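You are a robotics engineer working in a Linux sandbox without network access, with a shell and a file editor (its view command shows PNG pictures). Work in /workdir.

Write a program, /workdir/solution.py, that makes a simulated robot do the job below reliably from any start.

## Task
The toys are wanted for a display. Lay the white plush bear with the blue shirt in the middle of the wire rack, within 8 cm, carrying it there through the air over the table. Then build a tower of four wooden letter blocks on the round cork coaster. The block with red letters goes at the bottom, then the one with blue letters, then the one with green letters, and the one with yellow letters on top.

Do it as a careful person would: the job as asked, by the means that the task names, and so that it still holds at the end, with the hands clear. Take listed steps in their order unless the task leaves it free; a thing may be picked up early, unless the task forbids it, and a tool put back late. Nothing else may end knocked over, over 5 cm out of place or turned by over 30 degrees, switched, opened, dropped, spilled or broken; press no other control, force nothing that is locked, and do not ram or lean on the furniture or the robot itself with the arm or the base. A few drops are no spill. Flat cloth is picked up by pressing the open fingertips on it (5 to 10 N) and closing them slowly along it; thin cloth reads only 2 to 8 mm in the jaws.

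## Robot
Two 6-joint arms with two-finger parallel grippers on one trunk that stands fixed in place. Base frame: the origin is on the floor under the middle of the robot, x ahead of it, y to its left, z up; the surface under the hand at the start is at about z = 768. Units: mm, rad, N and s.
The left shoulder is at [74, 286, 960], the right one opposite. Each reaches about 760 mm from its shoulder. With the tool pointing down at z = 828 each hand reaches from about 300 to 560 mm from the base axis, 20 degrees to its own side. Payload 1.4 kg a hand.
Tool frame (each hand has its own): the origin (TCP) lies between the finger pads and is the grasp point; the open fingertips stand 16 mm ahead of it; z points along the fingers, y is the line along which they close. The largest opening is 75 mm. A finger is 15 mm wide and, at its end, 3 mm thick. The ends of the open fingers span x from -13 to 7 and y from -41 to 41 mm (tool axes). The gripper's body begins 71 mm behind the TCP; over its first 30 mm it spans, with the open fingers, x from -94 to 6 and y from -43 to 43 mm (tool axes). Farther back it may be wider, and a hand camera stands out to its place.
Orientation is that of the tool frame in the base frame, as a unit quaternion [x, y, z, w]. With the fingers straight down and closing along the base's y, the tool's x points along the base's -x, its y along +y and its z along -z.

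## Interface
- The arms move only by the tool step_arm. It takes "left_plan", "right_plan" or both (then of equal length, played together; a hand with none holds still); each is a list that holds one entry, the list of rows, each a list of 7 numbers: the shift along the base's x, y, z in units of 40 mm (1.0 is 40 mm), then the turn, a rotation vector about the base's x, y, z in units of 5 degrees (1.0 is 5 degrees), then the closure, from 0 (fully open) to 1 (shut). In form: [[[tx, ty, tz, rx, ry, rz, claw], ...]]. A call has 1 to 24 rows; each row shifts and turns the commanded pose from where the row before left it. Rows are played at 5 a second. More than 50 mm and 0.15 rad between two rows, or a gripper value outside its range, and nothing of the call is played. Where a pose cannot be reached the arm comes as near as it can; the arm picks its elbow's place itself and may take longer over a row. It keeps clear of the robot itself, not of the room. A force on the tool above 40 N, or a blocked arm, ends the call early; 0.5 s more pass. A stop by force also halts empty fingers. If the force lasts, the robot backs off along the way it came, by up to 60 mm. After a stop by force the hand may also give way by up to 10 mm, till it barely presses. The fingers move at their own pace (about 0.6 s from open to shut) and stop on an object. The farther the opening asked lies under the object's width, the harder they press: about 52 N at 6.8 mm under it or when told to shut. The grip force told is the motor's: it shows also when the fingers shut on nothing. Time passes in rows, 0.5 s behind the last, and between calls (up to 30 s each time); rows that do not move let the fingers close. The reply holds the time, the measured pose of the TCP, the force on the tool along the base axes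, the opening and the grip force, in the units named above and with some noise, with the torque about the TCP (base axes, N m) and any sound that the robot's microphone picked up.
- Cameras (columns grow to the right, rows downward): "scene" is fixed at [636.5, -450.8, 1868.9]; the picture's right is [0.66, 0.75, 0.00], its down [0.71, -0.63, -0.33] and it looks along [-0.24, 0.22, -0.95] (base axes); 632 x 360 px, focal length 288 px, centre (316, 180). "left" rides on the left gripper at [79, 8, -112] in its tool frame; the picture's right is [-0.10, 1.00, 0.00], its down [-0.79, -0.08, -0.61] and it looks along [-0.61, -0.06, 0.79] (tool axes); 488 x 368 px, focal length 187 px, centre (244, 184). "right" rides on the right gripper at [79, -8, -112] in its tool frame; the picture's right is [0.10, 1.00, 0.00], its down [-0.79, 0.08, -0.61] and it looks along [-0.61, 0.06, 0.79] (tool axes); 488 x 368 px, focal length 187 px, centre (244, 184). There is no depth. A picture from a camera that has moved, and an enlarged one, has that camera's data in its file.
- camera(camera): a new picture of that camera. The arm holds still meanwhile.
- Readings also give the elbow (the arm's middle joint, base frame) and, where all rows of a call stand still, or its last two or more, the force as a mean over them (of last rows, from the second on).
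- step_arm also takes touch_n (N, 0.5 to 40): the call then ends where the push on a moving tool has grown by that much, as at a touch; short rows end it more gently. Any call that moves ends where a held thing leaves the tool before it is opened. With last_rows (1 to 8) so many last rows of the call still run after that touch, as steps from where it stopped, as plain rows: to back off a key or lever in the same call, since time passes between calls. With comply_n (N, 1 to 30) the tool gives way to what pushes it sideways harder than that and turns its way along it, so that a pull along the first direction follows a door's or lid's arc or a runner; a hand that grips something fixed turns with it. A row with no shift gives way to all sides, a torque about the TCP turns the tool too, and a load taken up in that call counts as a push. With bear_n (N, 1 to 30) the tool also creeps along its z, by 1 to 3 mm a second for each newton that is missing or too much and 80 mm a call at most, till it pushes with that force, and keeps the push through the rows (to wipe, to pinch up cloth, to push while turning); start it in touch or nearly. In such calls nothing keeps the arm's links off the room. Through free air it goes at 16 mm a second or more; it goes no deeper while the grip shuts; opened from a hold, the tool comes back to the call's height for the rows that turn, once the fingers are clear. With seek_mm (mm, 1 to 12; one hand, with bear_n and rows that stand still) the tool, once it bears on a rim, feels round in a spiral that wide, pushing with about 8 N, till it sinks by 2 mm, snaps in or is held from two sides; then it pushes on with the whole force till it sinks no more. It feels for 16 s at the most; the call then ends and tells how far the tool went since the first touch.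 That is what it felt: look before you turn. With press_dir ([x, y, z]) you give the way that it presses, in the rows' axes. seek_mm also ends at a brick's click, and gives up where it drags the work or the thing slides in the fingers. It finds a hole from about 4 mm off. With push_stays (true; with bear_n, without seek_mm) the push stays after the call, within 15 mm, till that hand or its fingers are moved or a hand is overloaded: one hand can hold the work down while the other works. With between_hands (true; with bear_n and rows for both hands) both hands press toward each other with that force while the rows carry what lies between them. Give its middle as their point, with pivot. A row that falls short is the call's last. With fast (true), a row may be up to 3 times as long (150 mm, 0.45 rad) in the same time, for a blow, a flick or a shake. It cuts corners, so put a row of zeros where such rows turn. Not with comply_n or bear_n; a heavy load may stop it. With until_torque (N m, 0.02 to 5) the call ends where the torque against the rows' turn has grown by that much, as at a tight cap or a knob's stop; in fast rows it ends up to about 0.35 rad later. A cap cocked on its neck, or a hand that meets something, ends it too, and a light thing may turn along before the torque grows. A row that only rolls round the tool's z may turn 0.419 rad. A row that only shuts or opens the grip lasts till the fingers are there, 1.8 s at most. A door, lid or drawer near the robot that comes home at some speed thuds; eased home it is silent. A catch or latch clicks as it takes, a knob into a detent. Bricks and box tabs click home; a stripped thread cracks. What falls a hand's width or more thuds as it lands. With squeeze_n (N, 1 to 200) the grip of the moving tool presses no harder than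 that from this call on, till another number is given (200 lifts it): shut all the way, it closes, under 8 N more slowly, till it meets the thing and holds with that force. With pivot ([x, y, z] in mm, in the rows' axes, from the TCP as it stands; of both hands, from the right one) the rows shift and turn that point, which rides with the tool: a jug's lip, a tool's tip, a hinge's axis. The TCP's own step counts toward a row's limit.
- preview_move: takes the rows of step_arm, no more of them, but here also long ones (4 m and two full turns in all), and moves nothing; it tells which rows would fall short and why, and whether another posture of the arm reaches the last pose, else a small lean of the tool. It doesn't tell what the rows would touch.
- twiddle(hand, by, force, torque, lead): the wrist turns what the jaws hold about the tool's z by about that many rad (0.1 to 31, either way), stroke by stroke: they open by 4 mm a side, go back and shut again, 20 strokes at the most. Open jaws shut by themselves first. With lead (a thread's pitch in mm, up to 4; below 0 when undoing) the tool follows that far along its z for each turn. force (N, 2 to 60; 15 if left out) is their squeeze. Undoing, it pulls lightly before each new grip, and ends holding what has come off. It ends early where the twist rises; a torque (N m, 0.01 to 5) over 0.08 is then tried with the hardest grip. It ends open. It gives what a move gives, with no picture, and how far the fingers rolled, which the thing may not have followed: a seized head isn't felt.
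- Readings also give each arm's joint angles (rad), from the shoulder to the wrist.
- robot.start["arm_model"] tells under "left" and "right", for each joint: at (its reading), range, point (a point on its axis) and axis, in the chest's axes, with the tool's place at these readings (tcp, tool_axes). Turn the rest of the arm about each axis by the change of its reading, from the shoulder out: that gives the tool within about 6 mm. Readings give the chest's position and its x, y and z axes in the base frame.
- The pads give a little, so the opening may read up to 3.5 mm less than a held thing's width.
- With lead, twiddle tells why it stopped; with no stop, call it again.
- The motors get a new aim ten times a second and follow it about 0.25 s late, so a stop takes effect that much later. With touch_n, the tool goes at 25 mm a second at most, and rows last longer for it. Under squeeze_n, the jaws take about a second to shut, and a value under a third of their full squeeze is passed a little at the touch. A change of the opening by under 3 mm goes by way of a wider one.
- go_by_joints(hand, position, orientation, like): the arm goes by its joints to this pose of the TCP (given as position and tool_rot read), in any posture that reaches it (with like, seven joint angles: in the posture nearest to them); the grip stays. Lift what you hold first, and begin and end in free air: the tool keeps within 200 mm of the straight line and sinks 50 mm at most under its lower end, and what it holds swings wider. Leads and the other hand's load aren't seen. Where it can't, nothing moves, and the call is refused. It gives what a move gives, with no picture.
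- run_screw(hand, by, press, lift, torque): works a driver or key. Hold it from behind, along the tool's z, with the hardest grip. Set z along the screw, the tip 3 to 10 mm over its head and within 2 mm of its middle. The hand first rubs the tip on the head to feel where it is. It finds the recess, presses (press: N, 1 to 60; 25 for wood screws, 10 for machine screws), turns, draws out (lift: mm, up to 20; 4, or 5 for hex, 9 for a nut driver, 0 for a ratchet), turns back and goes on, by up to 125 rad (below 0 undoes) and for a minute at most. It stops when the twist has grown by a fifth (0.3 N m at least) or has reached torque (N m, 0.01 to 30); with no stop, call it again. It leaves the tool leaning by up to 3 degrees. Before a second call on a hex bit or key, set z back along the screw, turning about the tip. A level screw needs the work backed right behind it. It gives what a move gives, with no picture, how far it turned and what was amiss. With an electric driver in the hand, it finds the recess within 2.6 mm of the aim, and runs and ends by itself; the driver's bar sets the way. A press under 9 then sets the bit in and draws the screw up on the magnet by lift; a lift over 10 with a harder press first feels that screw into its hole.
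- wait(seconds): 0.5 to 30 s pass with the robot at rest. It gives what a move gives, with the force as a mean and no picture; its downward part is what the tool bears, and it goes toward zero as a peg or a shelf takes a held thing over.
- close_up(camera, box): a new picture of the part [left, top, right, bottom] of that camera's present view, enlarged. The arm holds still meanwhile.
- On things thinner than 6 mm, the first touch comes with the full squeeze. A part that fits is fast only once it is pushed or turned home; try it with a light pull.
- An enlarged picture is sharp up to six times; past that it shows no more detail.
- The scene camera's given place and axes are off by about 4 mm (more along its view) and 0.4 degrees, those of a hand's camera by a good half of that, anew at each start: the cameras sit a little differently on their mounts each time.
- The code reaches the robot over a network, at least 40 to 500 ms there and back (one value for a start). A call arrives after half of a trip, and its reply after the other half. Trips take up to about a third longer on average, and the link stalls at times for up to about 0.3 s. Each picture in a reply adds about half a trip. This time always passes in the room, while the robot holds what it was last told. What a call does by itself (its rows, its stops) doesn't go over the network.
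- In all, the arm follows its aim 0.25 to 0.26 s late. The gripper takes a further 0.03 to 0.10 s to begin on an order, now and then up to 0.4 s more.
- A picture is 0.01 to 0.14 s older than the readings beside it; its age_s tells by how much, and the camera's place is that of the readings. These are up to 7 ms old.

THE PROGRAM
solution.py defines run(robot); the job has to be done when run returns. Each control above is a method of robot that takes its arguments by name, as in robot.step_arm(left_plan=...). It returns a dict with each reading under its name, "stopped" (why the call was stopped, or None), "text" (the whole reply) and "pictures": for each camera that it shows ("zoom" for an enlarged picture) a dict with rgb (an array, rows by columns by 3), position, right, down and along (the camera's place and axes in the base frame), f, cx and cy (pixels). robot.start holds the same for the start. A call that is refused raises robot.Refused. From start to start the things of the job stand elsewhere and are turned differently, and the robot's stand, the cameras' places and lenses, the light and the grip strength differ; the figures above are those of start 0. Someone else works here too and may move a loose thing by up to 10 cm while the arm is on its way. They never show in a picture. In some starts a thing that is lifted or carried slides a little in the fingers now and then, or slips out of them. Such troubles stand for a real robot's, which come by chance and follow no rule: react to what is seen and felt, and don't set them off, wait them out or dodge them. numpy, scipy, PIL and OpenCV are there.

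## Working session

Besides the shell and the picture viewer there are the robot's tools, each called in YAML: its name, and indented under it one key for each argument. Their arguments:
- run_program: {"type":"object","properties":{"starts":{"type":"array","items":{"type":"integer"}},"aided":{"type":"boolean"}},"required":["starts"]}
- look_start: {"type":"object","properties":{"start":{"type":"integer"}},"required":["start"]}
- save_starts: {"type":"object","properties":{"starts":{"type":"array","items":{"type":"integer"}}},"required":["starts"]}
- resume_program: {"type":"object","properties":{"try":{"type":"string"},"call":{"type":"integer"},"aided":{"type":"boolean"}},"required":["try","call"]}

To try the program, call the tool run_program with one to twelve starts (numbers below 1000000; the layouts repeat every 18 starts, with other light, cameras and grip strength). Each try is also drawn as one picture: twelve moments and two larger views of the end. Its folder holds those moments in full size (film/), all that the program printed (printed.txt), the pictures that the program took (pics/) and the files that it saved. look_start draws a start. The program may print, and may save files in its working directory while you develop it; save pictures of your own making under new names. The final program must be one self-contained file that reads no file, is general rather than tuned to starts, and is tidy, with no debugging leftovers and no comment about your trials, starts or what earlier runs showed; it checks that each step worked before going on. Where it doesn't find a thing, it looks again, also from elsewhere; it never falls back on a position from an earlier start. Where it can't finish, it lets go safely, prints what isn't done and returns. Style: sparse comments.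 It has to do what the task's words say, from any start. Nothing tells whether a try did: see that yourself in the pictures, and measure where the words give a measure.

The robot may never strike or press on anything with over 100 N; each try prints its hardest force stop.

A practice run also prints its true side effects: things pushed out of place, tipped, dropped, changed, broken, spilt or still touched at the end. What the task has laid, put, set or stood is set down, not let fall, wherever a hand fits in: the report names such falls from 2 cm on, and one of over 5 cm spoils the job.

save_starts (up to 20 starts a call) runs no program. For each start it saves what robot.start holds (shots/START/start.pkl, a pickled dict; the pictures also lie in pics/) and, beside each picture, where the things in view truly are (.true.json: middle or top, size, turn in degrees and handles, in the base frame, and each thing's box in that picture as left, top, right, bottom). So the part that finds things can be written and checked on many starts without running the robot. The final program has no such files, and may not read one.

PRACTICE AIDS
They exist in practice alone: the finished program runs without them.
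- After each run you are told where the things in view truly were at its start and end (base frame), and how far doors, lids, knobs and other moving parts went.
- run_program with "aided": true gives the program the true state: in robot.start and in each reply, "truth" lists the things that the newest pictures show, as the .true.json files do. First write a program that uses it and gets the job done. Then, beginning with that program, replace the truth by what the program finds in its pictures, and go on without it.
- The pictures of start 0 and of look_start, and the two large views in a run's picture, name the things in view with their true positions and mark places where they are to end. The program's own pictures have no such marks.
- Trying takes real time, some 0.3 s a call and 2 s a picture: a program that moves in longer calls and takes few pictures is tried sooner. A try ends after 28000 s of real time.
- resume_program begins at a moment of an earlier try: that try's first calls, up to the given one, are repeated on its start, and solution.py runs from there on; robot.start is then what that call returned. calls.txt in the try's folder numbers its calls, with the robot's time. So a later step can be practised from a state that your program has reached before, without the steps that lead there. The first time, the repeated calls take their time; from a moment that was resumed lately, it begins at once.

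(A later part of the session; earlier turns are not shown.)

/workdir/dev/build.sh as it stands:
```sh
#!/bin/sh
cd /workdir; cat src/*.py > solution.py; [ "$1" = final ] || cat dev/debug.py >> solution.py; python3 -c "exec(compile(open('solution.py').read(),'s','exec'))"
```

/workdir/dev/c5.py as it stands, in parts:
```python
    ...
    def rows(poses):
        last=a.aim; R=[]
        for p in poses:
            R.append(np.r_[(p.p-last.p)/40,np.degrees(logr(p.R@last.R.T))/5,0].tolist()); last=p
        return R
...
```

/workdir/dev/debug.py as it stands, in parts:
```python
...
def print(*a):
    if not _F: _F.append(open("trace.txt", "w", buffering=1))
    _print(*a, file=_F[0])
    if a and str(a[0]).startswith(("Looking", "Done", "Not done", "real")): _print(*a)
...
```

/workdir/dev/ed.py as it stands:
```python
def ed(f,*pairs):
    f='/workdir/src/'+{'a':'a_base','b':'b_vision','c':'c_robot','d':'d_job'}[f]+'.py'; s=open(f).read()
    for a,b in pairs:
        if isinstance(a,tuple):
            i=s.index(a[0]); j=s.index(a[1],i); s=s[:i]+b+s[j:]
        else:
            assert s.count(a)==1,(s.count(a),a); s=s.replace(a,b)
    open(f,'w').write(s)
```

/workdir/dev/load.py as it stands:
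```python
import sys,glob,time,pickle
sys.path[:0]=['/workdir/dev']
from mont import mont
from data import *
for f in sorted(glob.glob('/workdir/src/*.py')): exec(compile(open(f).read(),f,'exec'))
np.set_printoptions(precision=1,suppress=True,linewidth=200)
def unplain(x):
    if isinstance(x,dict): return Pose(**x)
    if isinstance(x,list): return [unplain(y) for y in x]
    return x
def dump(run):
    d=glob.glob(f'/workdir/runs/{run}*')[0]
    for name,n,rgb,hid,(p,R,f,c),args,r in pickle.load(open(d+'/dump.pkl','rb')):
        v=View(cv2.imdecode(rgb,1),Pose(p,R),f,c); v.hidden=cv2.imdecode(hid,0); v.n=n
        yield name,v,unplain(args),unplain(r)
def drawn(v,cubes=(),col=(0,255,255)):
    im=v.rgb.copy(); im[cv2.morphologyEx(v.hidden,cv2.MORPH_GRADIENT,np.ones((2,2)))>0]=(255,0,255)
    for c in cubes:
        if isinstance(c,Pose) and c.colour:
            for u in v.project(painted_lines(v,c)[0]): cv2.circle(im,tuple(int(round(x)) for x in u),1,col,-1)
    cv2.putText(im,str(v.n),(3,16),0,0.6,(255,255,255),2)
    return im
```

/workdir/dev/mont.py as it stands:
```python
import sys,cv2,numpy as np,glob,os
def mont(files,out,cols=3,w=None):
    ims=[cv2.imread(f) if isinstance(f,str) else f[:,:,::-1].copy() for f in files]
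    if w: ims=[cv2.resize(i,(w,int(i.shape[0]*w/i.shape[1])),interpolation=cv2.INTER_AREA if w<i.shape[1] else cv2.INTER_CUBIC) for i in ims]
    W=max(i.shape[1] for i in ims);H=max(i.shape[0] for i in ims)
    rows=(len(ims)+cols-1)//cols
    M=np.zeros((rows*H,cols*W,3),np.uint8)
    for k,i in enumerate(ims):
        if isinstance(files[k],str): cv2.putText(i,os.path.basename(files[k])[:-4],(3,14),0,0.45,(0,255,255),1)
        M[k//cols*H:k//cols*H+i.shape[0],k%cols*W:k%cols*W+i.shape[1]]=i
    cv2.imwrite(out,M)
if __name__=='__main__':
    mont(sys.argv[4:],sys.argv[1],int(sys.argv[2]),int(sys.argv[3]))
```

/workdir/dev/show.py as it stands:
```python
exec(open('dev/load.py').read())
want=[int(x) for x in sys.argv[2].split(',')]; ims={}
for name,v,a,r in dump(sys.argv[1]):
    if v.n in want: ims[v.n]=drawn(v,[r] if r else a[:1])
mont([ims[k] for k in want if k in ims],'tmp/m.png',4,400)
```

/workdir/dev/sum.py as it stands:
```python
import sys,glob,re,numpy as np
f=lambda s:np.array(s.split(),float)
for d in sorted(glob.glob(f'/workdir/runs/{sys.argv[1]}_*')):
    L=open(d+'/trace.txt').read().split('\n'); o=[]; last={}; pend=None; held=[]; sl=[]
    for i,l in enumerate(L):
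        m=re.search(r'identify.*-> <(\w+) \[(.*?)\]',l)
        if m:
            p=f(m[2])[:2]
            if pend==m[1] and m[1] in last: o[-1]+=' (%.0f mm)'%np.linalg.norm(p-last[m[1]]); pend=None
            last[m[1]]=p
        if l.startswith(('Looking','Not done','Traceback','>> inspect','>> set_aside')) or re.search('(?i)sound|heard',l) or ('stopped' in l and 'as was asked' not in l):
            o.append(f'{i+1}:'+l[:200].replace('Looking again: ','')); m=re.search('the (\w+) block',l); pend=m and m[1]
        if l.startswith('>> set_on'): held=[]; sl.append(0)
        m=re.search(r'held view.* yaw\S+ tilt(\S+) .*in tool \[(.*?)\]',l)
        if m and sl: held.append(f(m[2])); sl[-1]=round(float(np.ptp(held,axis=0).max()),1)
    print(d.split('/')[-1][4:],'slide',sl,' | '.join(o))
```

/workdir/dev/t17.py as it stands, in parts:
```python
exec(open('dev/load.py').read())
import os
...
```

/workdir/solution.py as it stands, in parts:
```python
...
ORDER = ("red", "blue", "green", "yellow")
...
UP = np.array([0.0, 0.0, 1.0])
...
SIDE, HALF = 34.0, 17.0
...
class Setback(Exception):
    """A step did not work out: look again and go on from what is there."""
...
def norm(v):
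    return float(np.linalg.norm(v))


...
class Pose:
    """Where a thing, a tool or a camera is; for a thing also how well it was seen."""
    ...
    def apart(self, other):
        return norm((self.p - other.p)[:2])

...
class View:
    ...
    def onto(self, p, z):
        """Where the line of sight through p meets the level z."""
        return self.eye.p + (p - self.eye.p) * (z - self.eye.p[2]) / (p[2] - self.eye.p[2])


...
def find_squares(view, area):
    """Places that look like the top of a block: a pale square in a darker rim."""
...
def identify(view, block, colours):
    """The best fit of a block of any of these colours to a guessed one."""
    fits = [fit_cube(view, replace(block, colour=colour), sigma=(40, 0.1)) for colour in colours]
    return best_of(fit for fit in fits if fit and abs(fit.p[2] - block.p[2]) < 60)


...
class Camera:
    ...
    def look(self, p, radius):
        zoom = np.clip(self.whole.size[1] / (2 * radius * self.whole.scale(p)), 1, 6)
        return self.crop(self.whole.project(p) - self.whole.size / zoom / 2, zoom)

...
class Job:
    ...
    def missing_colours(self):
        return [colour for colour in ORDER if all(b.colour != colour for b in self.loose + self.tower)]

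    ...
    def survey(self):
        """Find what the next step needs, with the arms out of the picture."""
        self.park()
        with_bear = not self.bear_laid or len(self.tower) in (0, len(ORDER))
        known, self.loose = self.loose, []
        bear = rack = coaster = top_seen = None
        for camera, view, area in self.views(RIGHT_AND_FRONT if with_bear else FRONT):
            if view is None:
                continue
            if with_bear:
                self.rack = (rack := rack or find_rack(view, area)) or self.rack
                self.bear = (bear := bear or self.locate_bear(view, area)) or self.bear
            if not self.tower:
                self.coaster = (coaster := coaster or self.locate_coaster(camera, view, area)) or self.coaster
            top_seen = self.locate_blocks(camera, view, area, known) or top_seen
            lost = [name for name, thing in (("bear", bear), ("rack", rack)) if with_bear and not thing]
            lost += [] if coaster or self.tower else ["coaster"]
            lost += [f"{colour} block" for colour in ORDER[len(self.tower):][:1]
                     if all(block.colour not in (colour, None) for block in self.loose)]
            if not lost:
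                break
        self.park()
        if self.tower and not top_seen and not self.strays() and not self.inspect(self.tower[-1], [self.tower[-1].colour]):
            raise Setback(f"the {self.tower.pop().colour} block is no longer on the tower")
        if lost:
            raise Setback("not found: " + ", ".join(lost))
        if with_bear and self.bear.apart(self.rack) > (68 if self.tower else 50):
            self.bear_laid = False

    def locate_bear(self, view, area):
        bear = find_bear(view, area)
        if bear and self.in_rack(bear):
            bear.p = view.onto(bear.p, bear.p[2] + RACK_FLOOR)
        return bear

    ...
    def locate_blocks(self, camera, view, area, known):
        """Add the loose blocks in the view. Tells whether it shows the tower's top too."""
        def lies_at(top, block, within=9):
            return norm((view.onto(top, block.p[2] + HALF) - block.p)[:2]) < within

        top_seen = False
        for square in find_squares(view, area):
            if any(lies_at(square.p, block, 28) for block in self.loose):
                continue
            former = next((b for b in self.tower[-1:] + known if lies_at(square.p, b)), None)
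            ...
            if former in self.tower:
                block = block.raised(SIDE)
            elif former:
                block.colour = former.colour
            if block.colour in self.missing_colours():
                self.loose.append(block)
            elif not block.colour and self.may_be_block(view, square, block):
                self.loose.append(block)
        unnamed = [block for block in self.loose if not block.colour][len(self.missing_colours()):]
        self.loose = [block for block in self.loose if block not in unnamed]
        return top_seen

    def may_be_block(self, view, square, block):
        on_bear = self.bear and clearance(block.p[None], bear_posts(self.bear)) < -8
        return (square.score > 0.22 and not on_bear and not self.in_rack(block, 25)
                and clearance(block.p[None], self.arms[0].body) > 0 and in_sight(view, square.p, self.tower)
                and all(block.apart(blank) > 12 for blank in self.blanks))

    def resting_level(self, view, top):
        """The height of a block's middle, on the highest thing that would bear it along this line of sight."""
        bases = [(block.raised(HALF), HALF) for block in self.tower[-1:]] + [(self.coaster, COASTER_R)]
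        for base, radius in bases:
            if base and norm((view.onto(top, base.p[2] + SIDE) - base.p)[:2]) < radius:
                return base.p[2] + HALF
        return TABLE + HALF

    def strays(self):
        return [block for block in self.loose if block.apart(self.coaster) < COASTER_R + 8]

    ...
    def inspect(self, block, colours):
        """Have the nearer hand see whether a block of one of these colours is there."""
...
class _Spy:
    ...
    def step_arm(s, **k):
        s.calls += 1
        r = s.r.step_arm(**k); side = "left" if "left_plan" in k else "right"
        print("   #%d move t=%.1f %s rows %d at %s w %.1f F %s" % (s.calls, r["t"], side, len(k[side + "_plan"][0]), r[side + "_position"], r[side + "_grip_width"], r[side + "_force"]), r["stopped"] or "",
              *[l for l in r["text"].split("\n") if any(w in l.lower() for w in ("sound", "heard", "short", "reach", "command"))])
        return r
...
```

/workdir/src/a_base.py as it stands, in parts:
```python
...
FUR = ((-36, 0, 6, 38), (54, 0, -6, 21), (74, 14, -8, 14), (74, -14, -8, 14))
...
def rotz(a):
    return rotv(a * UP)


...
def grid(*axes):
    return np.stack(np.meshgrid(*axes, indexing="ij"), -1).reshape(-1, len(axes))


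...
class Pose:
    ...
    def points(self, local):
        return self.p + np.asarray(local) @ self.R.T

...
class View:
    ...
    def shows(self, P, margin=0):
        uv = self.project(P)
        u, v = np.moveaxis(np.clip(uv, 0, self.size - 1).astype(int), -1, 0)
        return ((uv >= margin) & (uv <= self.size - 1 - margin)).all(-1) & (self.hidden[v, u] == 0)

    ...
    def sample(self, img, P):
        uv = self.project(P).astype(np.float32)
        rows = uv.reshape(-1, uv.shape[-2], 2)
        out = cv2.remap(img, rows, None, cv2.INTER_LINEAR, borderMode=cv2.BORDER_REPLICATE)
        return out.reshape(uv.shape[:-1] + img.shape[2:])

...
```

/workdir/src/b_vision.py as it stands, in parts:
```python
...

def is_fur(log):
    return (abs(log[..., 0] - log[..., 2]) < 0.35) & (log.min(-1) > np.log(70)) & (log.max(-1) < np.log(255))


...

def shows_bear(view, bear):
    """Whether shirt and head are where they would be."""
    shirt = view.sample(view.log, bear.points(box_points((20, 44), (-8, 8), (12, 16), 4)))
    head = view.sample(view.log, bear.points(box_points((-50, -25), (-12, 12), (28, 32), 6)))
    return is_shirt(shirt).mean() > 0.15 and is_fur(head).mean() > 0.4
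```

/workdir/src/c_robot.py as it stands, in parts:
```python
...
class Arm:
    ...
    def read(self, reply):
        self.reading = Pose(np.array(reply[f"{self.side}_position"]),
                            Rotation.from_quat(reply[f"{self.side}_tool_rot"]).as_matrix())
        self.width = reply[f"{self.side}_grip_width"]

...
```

View /workdir/tmp/m.png

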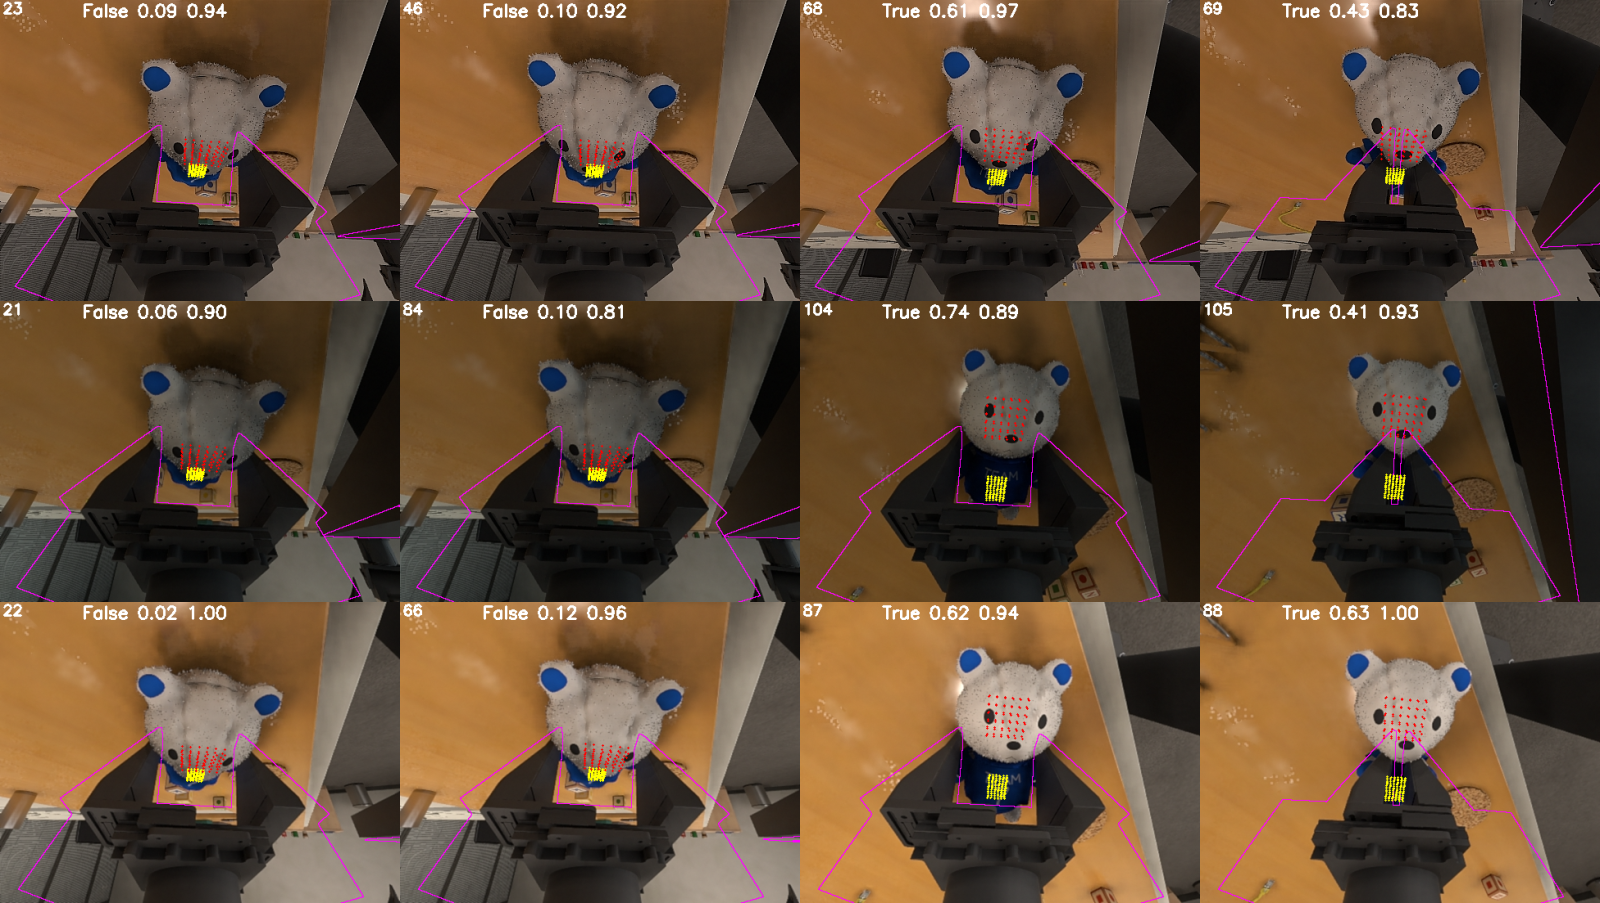

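```bash
cd /workdir && sed -i "s/re.search('the (\\\\w+) block'/re.search(r'the (\\\\w+) block'/" dev/sum.py; cat > /tmp/e.py <<'E'
exec(open('/workdir/dev/ed.py').read())
s=open('src/b_vision.py').read(); i=s.index('def shows_bear(')
open('src/b_vision.py','w').write(s[:i]+'''def shows_head(view, bear):
    """Whether the bear's head is where it would be."""
    *centre, radius = FUR[0]
    disc = grid(*[np.linspace(-radius, radius, 20)] * 2)
    disc = bear.points(centre) + disc[np.hypot(*disc.T) < 0.85 * radius] @ view.eye.R[:, :2].T
    shown = view.shows(disc)
    return (is_grey(view.sample(view.log, disc)) & shown).sum() > 0.7 * shown.sum()


''')
ed('b',('''def is_fur(log):
    return (abs(log[..., 0] - log[..., 2]) < 0.35) & ''','''def is_grey(log):
    return abs(log[..., 0] - log[..., 2]) < 0.35


def is_fur(log):
    return is_grey(log) & '''))
s=open('src/d_job.py').read().replace('shows_bear','shows_head'); open('src/d_job.py','w').write(s)
s=open('dev/debug.py').read().replace('shows_bear','shows_head'); open('dev/debug.py','w').write(s)
E
python3 /tmp/e.py; cat > /tmp/r.py <<'E'
exec(open('dev/load.py').read())
def frac(view,bear):
    *centre, radius = FUR[0]
    disc = grid(*[np.linspace(-radius, radius, 20)] * 2)
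    disc = bear.points(centre) + disc[np.hypot(*disc.T) < 0.85 * radius] @ view.eye.R[:, :2].T
    shown = view.shows(disc); l=view.sample(view.log, disc)
    return (is_grey(l) & shown).sum()/shown.sum(), np.median((l[:,0]-l[:,2])[shown]), np.median(np.exp(l.min(1))[shown])-20
A=[];B=[]
for d in sorted(glob.glob('runs/01[024]_*')):
    for name,v,a,r in dump(d[5:]):
        if name=='shows_bear':
            A.append(frac(v,a[0])); B.append([frac(v,replace(a[0],p=a[0].p+a[0].R@(50*rotz(t)[:,0])))[0] for t in np.arange(8)*np.pi/4])
np.set_printoptions(precision=2)
print(len(A),np.percentile(A,[0,5,50,95,100],axis=0)); print(np.nanpercentile(B,[50,95],axis=0))
E
python3 /tmp/r.py 2>&1 | tail -8
```

```text
95 [[  0.89  -0.07  62.85]
 [  0.94   0.05  83.28]
 [  0.99   0.13 111.94]
 [  1.     0.18 147.15]
 [  1.     0.21 160.36]]
[[0.67 0.55 0.33 0.45 0.38 0.26 0.23 0.47]
 [0.86 0.75 0.48 0.65 0.43 0.34 0.3  0.69]]
```

```bash
cd /workdir && cat > /tmp/e.py <<'E'
exec(open('/workdir/dev/ed.py').read())
ed('b',('> 0.7 * shown.sum()','> 0.78 * shown.sum()'))
ed('d',
('''        bear = rack = coaster = top_seen = None
''','''        bear = rack = coaster = None
        placed = []
'''),
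('''            top_seen = self.locate_blocks(camera, view, area, known) or top_seen
''','''            placed += self.locate_blocks(camera, view, area, known)
'''),
('''        if self.tower and not top_seen and not self.strays() and not self.inspect(self.tower[-1], [self.tower[-1].colour]):
            raise Setback(f"the {self.tower.pop().colour} block is no longer on the tower")
''','''        if self.tower and not self.top_stands(placed):
            raise Setback(f"the {self.tower.pop().colour} block is no longer in its place on the tower")
'''),
('''    def locate_bear(self''','''    def top_stands(self, placed):
        """Whether the tower's top block is in its place, given where the tower's blocks were seen."""
        top = self.tower[-1]
        seen = [block for block in placed if block.colour == top.colour]
        if seen:
            return min(block.apart(top) for block in seen) < 9
        return any(block.p[2] > top.p[2] + HALF for block in self.loose) or self.inspect(top, [top.colour])

    def locate_bear(self'''),
(('''        """Add the loose blocks in the view.''','''        unnamed = ['''),'''        """Add the loose blocks in the view, and tell where it shows blocks of the tower."""
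        def lies_at(top, block, within=9):
            return norm((view.onto(top, block.p[2] + HALF) - block.p)[:2]) < within

        placed = []
        for square in find_squares(view, area):
            if any(lies_at(square.p, block, 28) for block in self.loose):
                continue
            former = next((b for b in self.tower[-1:] + known if lies_at(square.p, b)), None)
            level = former.p[2] if former else self.resting_level(view, square.p)
            block = Pose(view.onto(square.p, level + HALF) - HALF * UP, square.R, square.score)
            near = camera.look(block.p, 45)
            fit = identify(near, block, ORDER)
            if fit:
                top = fit.points(HALF * UP)
                if former in self.tower and fit.colour in self.missing_colours():
                    level += SIDE
                block = Pose(near.onto(top, level + HALF) - HALF * UP, rotz(fit.yaw), fit.score, fit.colour)
            elif former:
                block.colour = former.colour
            if block.colour in ORDER[:len(self.tower)]:
                placed += [block] if former or block.score > 0.85 else []
            elif block.colour in self.missing_colours() or not block.colour and self.may_be_block(view, square, block):
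                self.loose.append(block)
'''),
('''        return top_seen
''','''        return placed
'''),
)
E
python3 /tmp/e.py; cat > dev/stress.py <<'E'


# ======== stress hooks
_rng = np.random.default_rng(int(abs(time.time() * 1000)) % 10 ** 6)
_S = dict(armed=None, done=set(), blind=None)
def _arm_drop(name, p):
    f = getattr(Job, name)
    def g(s, *a):
        key = a[1].colour if name == "set_on" else "bear"
        if key not in _S["done"] and _rng.random() < p:
            _S["armed"] = [int(_rng.choice([0, 0, 1])) + (0 if name == "set_on" else 1), key]
        _S["done"].add(key)
        try: return f(s, *a)
        finally: _S["armed"] = None
    setattr(Job, name, g)
_arm_drop("set_on", 0.5); _arm_drop("lay_bear", 0.7)
_step = _Spy.step_arm
def _st(s, **k):
    key = "left_plan" if "left_plan" in k else "right_plan"; rows = k[key][0]
    if _S["armed"] and rows[0][6] == 1 and np.abs(np.array(rows)[:, :3]).sum() > 0.02:
        if _S["armed"][0] == 0:
            i = int(_rng.integers(len(rows))); print("Looking: DROP", _S["armed"][1], "at row", i, "of", len(rows)); _S["armed"] = None
            if i: _step(s, **{key: [rows[:i]]})
            s.r.step_arm(**{key: [[[0] * 6 + [0.2]] * 2]}); s.r.step_arm(**{key: [[[0] * 6 + [1]] * 3]})
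            return _step(s, **{key: [rows[i:]]})
        _S["armed"][0] -= 1
    return _step(s, **k)
_Spy.step_arm = _st
E
dev/build.sh; cat dev/stress.py >> solution.py
```

```text
(no output)
```

run_program:
  starts: [100,101,102,103,104,105]

```text
start 100: the program ran to its end; ended at 617 s after 336 calls; force stops 0; side effects: block yellow tipped; block yellow was dropped, not set down; picture: runs/015_start100/film.png
truly, at the start (base frame, mm): plush toy middle [287.0, -253.0, 797.0]; wire rack top [456.0, -557.0, 778.0], turned 113.0 degrees; letter block middle [292.0, 75.0, 785.0], turned 90.0 degrees; coaster top [249.0, -84.0, 774.0], turned -37.0 degrees; letter block middle [422.0, -188.0, 785.0], turned -25.0 degrees; letter block middle [348.0, 82.0, 785.0], turned -2.0 degrees; letter block middle [406.0, -11.0, 785.0], turned 81.0 degrees; coaster middle [249.0, -84.0, 771.0], turned -37.0 degrees; wire rack middle [456.0, -557.0, 823.0], turned 111.0 degrees; network plug A middle [711.0, -107.0, 774.0], turned 110.0 degrees
truly, at the end (base frame, mm): plush toy middle [436.0, -544.0, 803.0]; letter block middle [252.0, -82.0, 791.0], turned 117.0 degrees; coaster top [250.0, -83.0, 774.0], turned -37.0 degrees; letter block middle [252.0, -84.0, 825.0], turned 29.0 degrees; letter block middle [254.0, -84.0, 859.0], turned -61.0 degrees; letter block middle [334.0, -60.0, 785.0], turned -81.0 degrees; wire rack middle [456.0, -557.0, 823.0], turned 111.0 degrees
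truly, parts that move: latch of network plug A turns from 0 (shut) to 4 (open) degrees: -0 at the start, -0 to -0 on the way, -0 at the end
Looking: DROP bear at row 17 of 21
Looking again: the load slipped out.
Looking: DROP red at row 0 of 13
Looking: DROP green at row 5 of 16
Looking again: the load slipped out.
Looking: DROP yellow at row 9 of 15
Looking again: the load slipped out.
Looking again: the yellow block is not where it was.
Looking again: the yellow block is not where it was.
Looking again: the yellow block is not where it was.
Looking again: the yellow block is not where it was.
Looking again: the yellow block is not where it was.
Looking again: the yellow block is not where it was.
Not done: stack the yellow block.
real 1133 s, cpu 149 s, 197 pictures

start 101: the program ran to its end; ended at 214 s after 108 calls; force stops 0; side effects: plush toy is still touched; picture: runs/015_start101/film.png
truly, at the start (base frame, mm): plush toy middle [337.0, -253.0, 797.0]; wire rack top [373.0, -536.0, 778.0], turned 174.0 degrees; letter block middle [366.0, 129.0, 785.0], turned 99.0 degrees; coaster top [324.0, -110.0, 774.0], turned 8.0 degrees; letter block middle [448.0, -188.0, 785.0], turned 95.0 degrees; letter block middle [419.0, 49.0, 785.0], turned -127.0 degrees; letter block middle [494.0, 2.0, 785.0], turned 78.0 degrees; coaster middle [324.0, -110.0, 771.0], turned 8.0 degrees; wire rack middle [373.0, -536.0, 823.0], turned 173.0 degrees
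truly, at the end (base frame, mm): plush toy middle [196.0, -255.0, 782.0]; wire rack top [373.0, -536.0, 778.0], turned 174.0 degrees; letter block middle [366.0, 129.0, 785.0], turned 99.0 degrees; coaster top [324.0, -110.0, 774.0], turned 8.0 degrees; letter block middle [448.0, -188.0, 785.0], turned 95.0 degrees; letter block middle [419.0, 49.0, 785.0], turned -127.0 degrees; letter block middle [494.0, 2.0, 785.0], turned 78.0 degrees; wire rack middle [373.0, -536.0, 823.0], turned 173.0 degrees
Looking: DROP bear at row 7 of 24
Looking again: the load slipped out.
Looking again: no way to take the bear to the rack.
Looking again: no way to take the bear to the rack.
Looking again: no way to take the bear to the rack.
Looking again: no way to take the bear to the rack.
Looking again: no way to take the bear to the rack.
Looking again: no way to take the bear to the rack.
Not done: lay the bear in the rack, stack the red block, stack the blue block, stack the green block, stack the yellow block.
real 764 s, cpu 150 s, 91 pictures

start 102: the program ran to its end; ended at 469 s after 295 calls; force stops 0; side effects: none; picture: runs/015_start102/film.png
truly, at the start (base frame, mm): plush toy middle [337.0, -303.0, 797.0]; wire rack top [398.0, -647.0, 778.0], turned -17.0 degrees; letter block middle [296.0, 132.0, 785.0], turned -58.0 degrees; coaster top [305.0, -155.0, 774.0], turned 78.0 degrees; letter block middle [422.0, -134.0, 785.0], turned -146.0 degrees; letter block middle [422.0, 0.0, 785.0], turned -37.0 degrees; letter block middle [347.0, -52.0, 785.0], turned 80.0 degrees; coaster middle [305.0, -155.0, 771.0], turned 78.0 degrees; wire rack middle [398.0, -647.0, 823.0], turned -18.0 degrees
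truly, at the end (base frame, mm): plush toy middle [426.0, -621.0, 804.0]; wire rack top [398.0, -647.0, 778.0], turned -17.0 degrees; letter block middle [304.0, -160.0, 791.0], turned -63.0 degrees; coaster top [302.0, -157.0, 774.0], turned 77.0 degrees; letter block middle [306.0, -159.0, 825.0], turned -153.0 degrees; letter block middle [306.0, -160.0, 859.0], turned -63.0 degrees; letter block middle [307.0, -160.0, 893.0], turned 27.0 degrees; wire rack middle [398.0, -647.0, 823.0], turned -18.0 degrees
Looking: DROP bear at row 5 of 24
Looking again: the load slipped out.
Looking: DROP blue at row 5 of 10
Looking again: the load slipped out.
Looking: DROP green at row 6 of 13
Looking again: the load slipped out.
Done: the bear lies in the rack and the tower stands on the coaster.
real 929 s, cpu 146 s, 172 pictures

start 103: the program ran to its end; ended at 860 s after 481 calls; force stops 0; side effects: block blue tipped; block yellow was dropped, not set down; picture: runs/015_start103/film.png
truly, at the start (base frame, mm): plush toy middle [287.0, -303.0, 797.0]; wire rack top [312.0, -651.0, 778.0], turned 88.0 degrees; letter block middle [249.0, 54.0, 785.0], turned 94.0 degrees; coaster top [277.0, -125.0, 774.0], turned -78.0 degrees; letter block middle [389.0, -263.0, 785.0], turned -67.0 degrees; letter block middle [436.0, -32.0, 785.0], turned 33.0 degrees; letter block middle [371.0, -120.0, 785.0], turned -178.0 degrees; coaster middle [277.0, -125.0, 771.0], turned -78.0 degrees; wire rack middle [312.0, -651.0, 823.0], turned 87.0 degrees
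truly, at the end (base frame, mm): plush toy middle [313.0, -642.0, 802.0]; wire rack top [312.0, -651.0, 778.0], turned 88.0 degrees; letter block middle [280.0, -125.0, 791.0], turned 114.0 degrees; coaster top [277.0, -125.0, 774.0], turned -77.0 degrees; letter block middle [278.0, -124.0, 825.0], turned -71.0 degrees; letter block middle [279.0, -125.0, 859.0], turned -69.0 degrees; letter block middle [281.0, -124.0, 893.0], turned -160.0 degrees; wire rack middle [312.0, -651.0, 823.0], turned 87.0 degrees
Looking: DROP bear at row 6 of 24
Looking again: the load slipped out.
Looking: DROP red at row 2 of 13
Looking again: the blue block has moved.
Looking: DROP blue at row 0 of 3
Looking again: the load slipped out.
Looking: DROP green at row 8 of 13
Looking again: the load slipped out.
Looking: DROP yellow at row 8 of 12
Looking again: the load slipped out.
Looking again: the yellow block has moved.
Looking again: the yellow block has moved.
Looking again: what the block is to stand on is not where it was.
Looking again: what the block is to stand on is not where it was.
Looking again: what the block is to stand on is not where it was.
Done: the bear lies in the rack and the tower stands on the coaster.
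real 1404 s, cpu 181 s, 275 pictures

start 104: the program ran to its end; ended at 443 s after 300 calls; force stops 0; side effects: block blue tipped; picture: runs/015_start104/film.png
truly, at the start (base frame, mm): plush toy middle [287.0, -203.0, 797.0]; wire rack top [357.0, -556.0, 778.0], turned -29.0 degrees; letter block middle [263.0, 142.0, 785.0], turned -135.0 degrees; coaster top [260.0, 29.0, 774.0], turned -179.0 degrees; letter block middle [318.0, -98.0, 785.0], turned 84.0 degrees; letter block middle [366.0, 209.0, 785.0], turned -128.0 degrees; letter block middle [433.0, 72.0, 785.0], turned 67.0 degrees; coaster middle [260.0, 29.0, 771.0], turned -179.0 degrees
truly, at the end (base frame, mm): plush toy middle [376.0, -530.0, 804.0]; wire rack top [357.0, -556.0, 778.0], turned -29.0 degrees; letter block middle [260.0, 31.0, 791.0], turned -121.0 degrees; coaster top [260.0, 29.0, 774.0], turned -179.0 degrees; letter block middle [260.0, 32.0, 825.0], turned -178.0 degrees; letter block middle [261.0, 31.0, 859.0], turned -121.0 degrees; letter block middle [260.0, 30.0, 893.0], turned 58.0 degrees; wire rack middle [357.0, -556.0, 823.0], turned -31.0 degrees
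Looking: DROP bear at row 17 of 24
Looking again: the load slipped out.
Looking again: the red block has moved.
Looking: DROP blue at row 15 of 17
Looking again: the load slipped out.
Done: the bear lies in the rack and the tower stands on the coaster.
real 939 s, cpu 157 s, 181 pictures

start 105: the program ran to its end; ended at 407 s after 236 calls; force stops 0; side effects: none; picture: runs/015_start105/film.png
truly, at the start (base frame, mm): plush toy middle [337.0, -203.0, 797.0]; wire rack top [439.0, -546.0, 778.0], turned -49.0 degrees; letter block middle [306.0, 236.0, 785.0], turned -46.0 degrees; coaster top [342.0, -19.0, 774.0], turned -151.0 degrees; letter block middle [467.0, -39.0, 785.0], turned -128.0 degrees; letter block middle [404.0, 222.0, 785.0], turned 122.0 degrees; letter block middle [394.0, 104.0, 785.0], turned 55.0 degrees; coaster middle [342.0, -19.0, 771.0], turned -151.0 degrees
truly, at the end (base frame, mm): plush toy middle [445.0, -544.0, 805.0]; wire rack top [439.0, -546.0, 778.0], turned -49.0 degrees; letter block middle [345.0, -21.0, 791.0], turned -50.0 degrees; coaster top [344.0, -18.0, 774.0], turned -151.0 degrees; letter block middle [341.0, -19.0, 825.0], turned -139.0 degrees; letter block middle [342.0, -18.0, 859.0], turned 131.0 degrees; letter block middle [344.0, -19.0, 893.0], turned 41.0 degrees; wire rack middle [439.0, -546.0, 823.0], turned -50.0 degrees
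Looking: DROP bear at row 1 of 7
Looking again: the load slipped out.
Looking: DROP blue at row 7 of 10
Looking: DROP green at row 1 of 15
Done: the bear lies in the rack and the tower stands on the coaster.
real 817 s, cpu 121 s, 141 pictures
```

```bash
cd /workdir && awk '/DROP yellow/{n=1} n' runs/015_start100/trace.txt | grep -vE "^   #|plan" | sed -E 's/\(.red., .blue.*low.\)//; s/tilt0.0//' | head -14 | cut -c1-170; echo; awk '/DROP yellow/{n=1} n' runs/015_start103/trace.txt | grep -vE "^   #|plan|true_up|>> survey|>> stack" | sed -E 's/\(.red., .blue.*low.\)//; s/tilt0.0//g' | head -48 | cut -c1-170
```

```text
Looking: DROP yellow at row 9 of 15
Looking again: the load slipped out.
>> survey
   identify view144 < [259.6 -77.8 859. ] yaw30  s0.61>  -> <green [259.9 -77.9 863.8] yaw29 tilt0.0 s1.00>
   identify view145 < [340.  -53.7 785. ] yaw10  s0.40>  -> <yellow [341.2 -51.9 808.3] yaw9 tilt1.1 s1.00>
   identify view146 < [ 502.5 -410.   785. ] yaw30  s0.18>  -> None
>> stack
>> take_block right <yellow [339.7 -53.6 785. ] yaw9  s1.00> Stance(3.6 < [339.7 -53.6 791. ] yaw-171 tilt0.0 s0.00> w75)
   seek_standing view147 <yellow [339.7 -53.6 785. ] yaw9  s1.00> 50 -> None
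Looking again: the yellow block is not where it was.
>> survey
   identify view154 < [259.6 -77.8 859. ] yaw30  s0.61>  -> <green [259.9 -77.8 864.4] yaw29 tilt0.0 s1.00>
   identify view155 < [340.  -53.7 785. ] yaw10  s0.40>  -> <yellow [341.1 -52.3 807.5] yaw9 tilt0.3 s1.00>
   identify view156 < [ 502.5 -410.   785. ] yaw30  s0.18>  -> None

Looking: DROP yellow at row 8 of 12
Looking again: the load slipped out.
   identify view173 < [ 275.5 -116.4  859. ] yaw20  s0.67>  -> <green [ 276.8 -119.6  868.1] yaw20 tilt0.3 s0.78>
   identify view174 < [ 337.5 -102.5  785. ] yaw20  s0.41>  -> <yellow [ 336.1 -114.7  817.4] yaw20 tilt11.9 s0.63>
   identify view175 < [ 279.4 -129.5  791. ] yaw30  s0.19>  -> None
>> take_block right <yellow [ 337.  -102.4  785. ] yaw20  s0.63> Stance(6.2 < [ 337.  -102.4  791. ] yaw-160  s0.00> w75)
   seek_standing view176 <yellow [ 337.  -102.4  785. ] yaw20  s0.63> 50 -> <yellow [ 337.3 -104.7  791.3] yaw19 tilt11.6 s0.92>
   seek_standing view177 <yellow [ 337.  -102.4  785. ] yaw19 tilt11.6 s0.63> 20 -> None
Looking again: the yellow block has moved.
   identify view184 < [ 275.5 -116.4  859. ] yaw20  s0.67>  -> <green [ 276.8 -119.7  868.5] yaw20 tilt0.3 s0.79>
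   identify view185 < [ 337.5 -102.5  785. ] yaw20  s0.40>  -> <yellow [ 336.1 -114.5  817.1] yaw20 tilt11.8 s0.64>
   identify view186 < [ 279.4 -129.5  791. ] yaw30  s0.20>  -> None
>> take_block right <yellow [ 337.  -102.4  785. ] yaw20  s0.64> Stance(6.1 < [ 337.  -102.4  791. ] yaw-160  s0.00> w75)
   seek_standing view187 <yellow [ 337.  -102.4  785. ] yaw20  s0.64> 50 -> <yellow [ 337.  -104.   786.2] yaw19 tilt11.6 s0.92>
   seek_standing view188 <yellow [ 337.  -102.4  785. ] yaw19 tilt11.6 s0.64> 20 -> None
Looking again: the yellow block has moved.
   identify view195 < [ 275.5 -116.4  859. ] yaw20  s0.67>  -> <green [ 276.8 -119.8  868.7] yaw20 tilt0.3 s0.78>
   identify view196 < [ 337.5 -102.5  785. ] yaw20  s0.41>  -> <yellow [ 336.2 -114.6  817.2] yaw20 tilt11.7 s0.60>
   identify view197 < [ 279.4 -129.5  791. ] yaw30  s0.19>  -> None
>> take_block right <yellow [ 337.  -102.4  785. ] yaw20  s0.60> Stance(6.2 < [ 337.  -102.4  791. ] yaw-160  s0.00> w75)
   seek_standing view198 <yellow [ 337.  -102.4  785. ] yaw20  s0.60> 50 -> <yellow [ 334.2 -101.6  782. ] yaw20 tilt11.5 s0.90>
   seek_standing view199 <yellow [ 337.  -102.4  785. ] yaw20  s0.60> 20 -> <yellow [ 327.6 -106.5  778.8] yaw20 tilt0.7 s1.00>
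   seek_standing view200 <yellow [ 337.  -102.4  785. ] yaw20  s0.60> 20 -> <yellow [ 336.3 -102.5  786.3] yaw20 tilt0.1 s1.00>
   seek_standing view201 <yellow [ 337.  -102.4  785. ] yaw20  s0.60> 20 -> <yellow [ 329.1 -104.5  783.7] yaw20 tilt0.1 s1.00>
   seek_standing view202 <yellow [ 337.  -102.4  785. ] yaw20  s0.60> 20 -> <yellow [ 334.5 -102.9  787.6] yaw20 tilt0.2 s0.90>
>> set_on right <yellow [ 337.  -102.4  785. ] yaw20  s0.60> <green [ 272.1 -116.8  859. ] yaw27  s0.00> <green [ 272.1 -116.8  893. ] yaw27  s0.00>
   held view203 <yellow [ 274.2 -118.3  922.6] yaw26 tilt0.3 s1.00> in tool [-1.1 -2.3 -3.2]
   seek_standing view203 <green [ 272.1 -116.8  859. ] yaw27  s0.00> 22 -> None
Looking again: what the block is to stand on is not where it was.
>> lower right < [ 337.1 -104.6  782.1] yaw-160 tilt1.3 s0.00>
   identify view210 < [ 275.5 -116.4  859. ] yaw20  s0.67>  -> <green [ 276.9 -119.8  868.8] yaw20 tilt0.2 s0.78>
   identify view211 < [ 340.  -102.5  785. ] yaw20  s0.38>  -> <yellow [ 339.7 -114.9  815.8] yaw20 tilt10.4 s0.75>
   identify view212 < [ 279.4 -129.5  791. ] yaw30  s0.19>  -> None
>> take_block right <yellow [ 340.4 -103.3  785. ] yaw20  s0.75> Stance(4.8 < [ 340.4 -103.3  791. ] yaw-160  s0.00> w75)
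   seek_standing view213 <yellow [ 340.4 -103.3  785. ] yaw20  s0.75> 50 -> <yellow [358.7 -96.5 787.1] yaw20 tilt1.8 s0.93>
   seek_standing view214 <yellow [ 340.4 -103.3  785. ] yaw20  s0.75> 20 -> <yellow [ 334.5 -106.1  781.4] yaw20 tilt0.4 s1.00>
   seek_standing view215 <yellow [ 340.4 -103.3  785. ] yaw20  s0.75> 20 -> <yellow [ 338.9 -104.2  786.4] yaw20 tilt0.1 s1.00>
   seek_standing view216 <yellow [ 340.4 -103.3  785. ] yaw20  s0.75> 20 -> <yellow [ 335.4 -105.3  783.5] yaw20  s1.00>
   seek_standing view217 <yellow [ 340.4 -103.3  785. ] yaw20  s0.75> 20 -> <yellow [ 338.1 -103.5  786.4] yaw21 tilt0.1 s1.00>
>> set_on right <yellow [ 340.4 -103.3  785. ] yaw20  s0.75> <green [ 272.1 -116.8  859. ] yaw27  s0.00> <green [ 272.1 -116.8  893. ] yaw27  s0.00>
   held view218 <yellow [ 277.4 -118.7  919. ] yaw26 tilt1.9 s0.92> in tool [ 0.9 -2.2  4.8]
   seek_standing view218 <green [ 272.1 -116.8  859. ] yaw27  s0.00> 22 -> None
Looking again: what the block is to stand on is not where it was.
>> lower right < [ 342.4 -104.3  787.3] yaw-160 tilt0.2 s0.00>
   identify view225 < [ 275.5 -116.4  859. ] yaw20  s0.66>  -> <green [ 276.8 -119.9  868.9] yaw20 tilt0.4 s0.79>
   identify view226 < [ 341.2 -106.2  785. ] yaw20  s0.38>  -> <yellow [ 340.9 -117.6  813.6] yaw20 tilt10.0 s0.60>
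   identify view227 < [ 279.4 -129.5  791. ] yaw30  s0.20>  -> None
>> take_block right <yellow [ 341.6 -107.   785. ] yaw20  s0.60> Stance(6.2 < [ 341.6 -107.   791. ] yaw-160  s0.00> w75)
```

```bash
cd /workdir && python3 -c "
import sys,glob,cv2;sys.path[:0]=['dev']
from mont import mont
F=lambda s,i:cv2.imread(sorted(glob.glob(f'runs/015_start{s}/film/*'))[i])[...,::-1].copy()
mont([F(101,3),F(101,4),F(101,11),F(100,11),F(103,7),F(103,9)],'tmp/m.png',3,520)"; grep -A3 "DROP" runs/015_start101/trace.txt | cut -c1-150
```

```text
Looking: DROP bear at row 7 of 24
   #31 move t=64.0 right rows 7 at [329.2, -253.0, 979.7] w 9.0 F [0.8, -0.8, -3.0] 
   #32 move t=71.3 right rows 17 at [371.2, -522.6, 988.7] w 0.0 F [-6.8, 4.6, -4.0] 
Looking again: the load slipped out.
```

View /workdir/tmp/m.png

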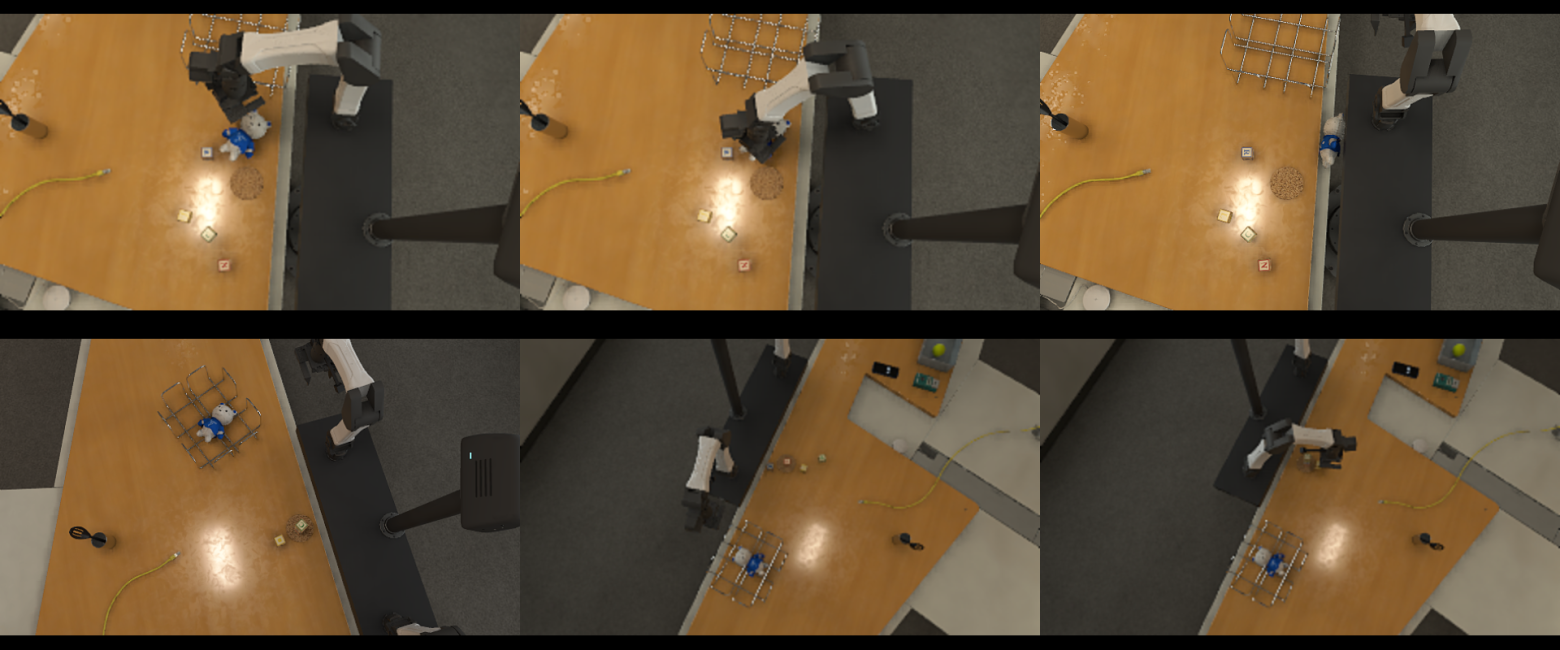

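```bash
cd /workdir && python3 dev/show.py 015_start100 147,157 && cp tmp/m.png tmp/m1.png && python3 dev/show.py 015_start103 176,177 && python3 -c "
import cv2,numpy as np
a,b=cv2.imread('tmp/m1.png'),cv2.imread('tmp/m.png'); cv2.imwrite('tmp/m.png',np.hstack([a[:,:800],b[:,:800]]))"; grep -B3 -A4 "view147" runs/015_start100/trace.txt | cut -c1-170;  grep -A3 "view176" runs/015_start103/trace.txt | cut -c1-170
```

```text
   #248 move t=463.3 right rows 2 at [64.8, -519.1, 1003.1] w 75.0 F [0.3, -0.7, -0.1] 
   #249 move t=469.2 right rows 24 at [333.3, -53.6, 887.4] w 75.0 F [-5.3, -5.0, -0.3] 
   #250 move t=470.5 right rows 2 at [336.7, -50.1, 882.5] w 75.0 F [0.6, -0.3, 2.1] 
   seek_standing view147 <yellow [339.7 -53.6 785. ] yaw9 tilt0.0 s1.00> 50 -> None
Looking again: the yellow block is not where it was.
>> survey
   #252 move t=477.4 right rows 24 at [115.4, -529.2, 1002.9] w 75.0 F [2.2, -4.7, 3.0] 
   #253 move t=479.1 right rows 4 at [66.8, -519.3, 1006.6] w 75.0 F [0.9, -2.7, 1.6] 
   seek_standing view176 <yellow [ 337.  -102.4  785. ] yaw20 tilt0.0 s0.63> 50 -> <yellow [ 337.3 -104.7  791.3] yaw19 tilt11.6 s0.92>
   true_up d [-0.2  2.2 -6.3] [0. 0. 0.] s0.92 shift [ -1.5   6.1 -12.7] twist [ 1.7  1.7 -1.4] tool < [338.7 -99.4 868.9] yaw-160 tilt0.9 s0.00>
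   #297 move t=565.9 right rows 4 at [336.3, -110.9, 837.6] w 74.9 F [4.8, 1.7, -0.4] 
   seek_standing view177 <yellow [ 337.  -102.4  785. ] yaw19 tilt11.6 s0.63> 20 -> None
```

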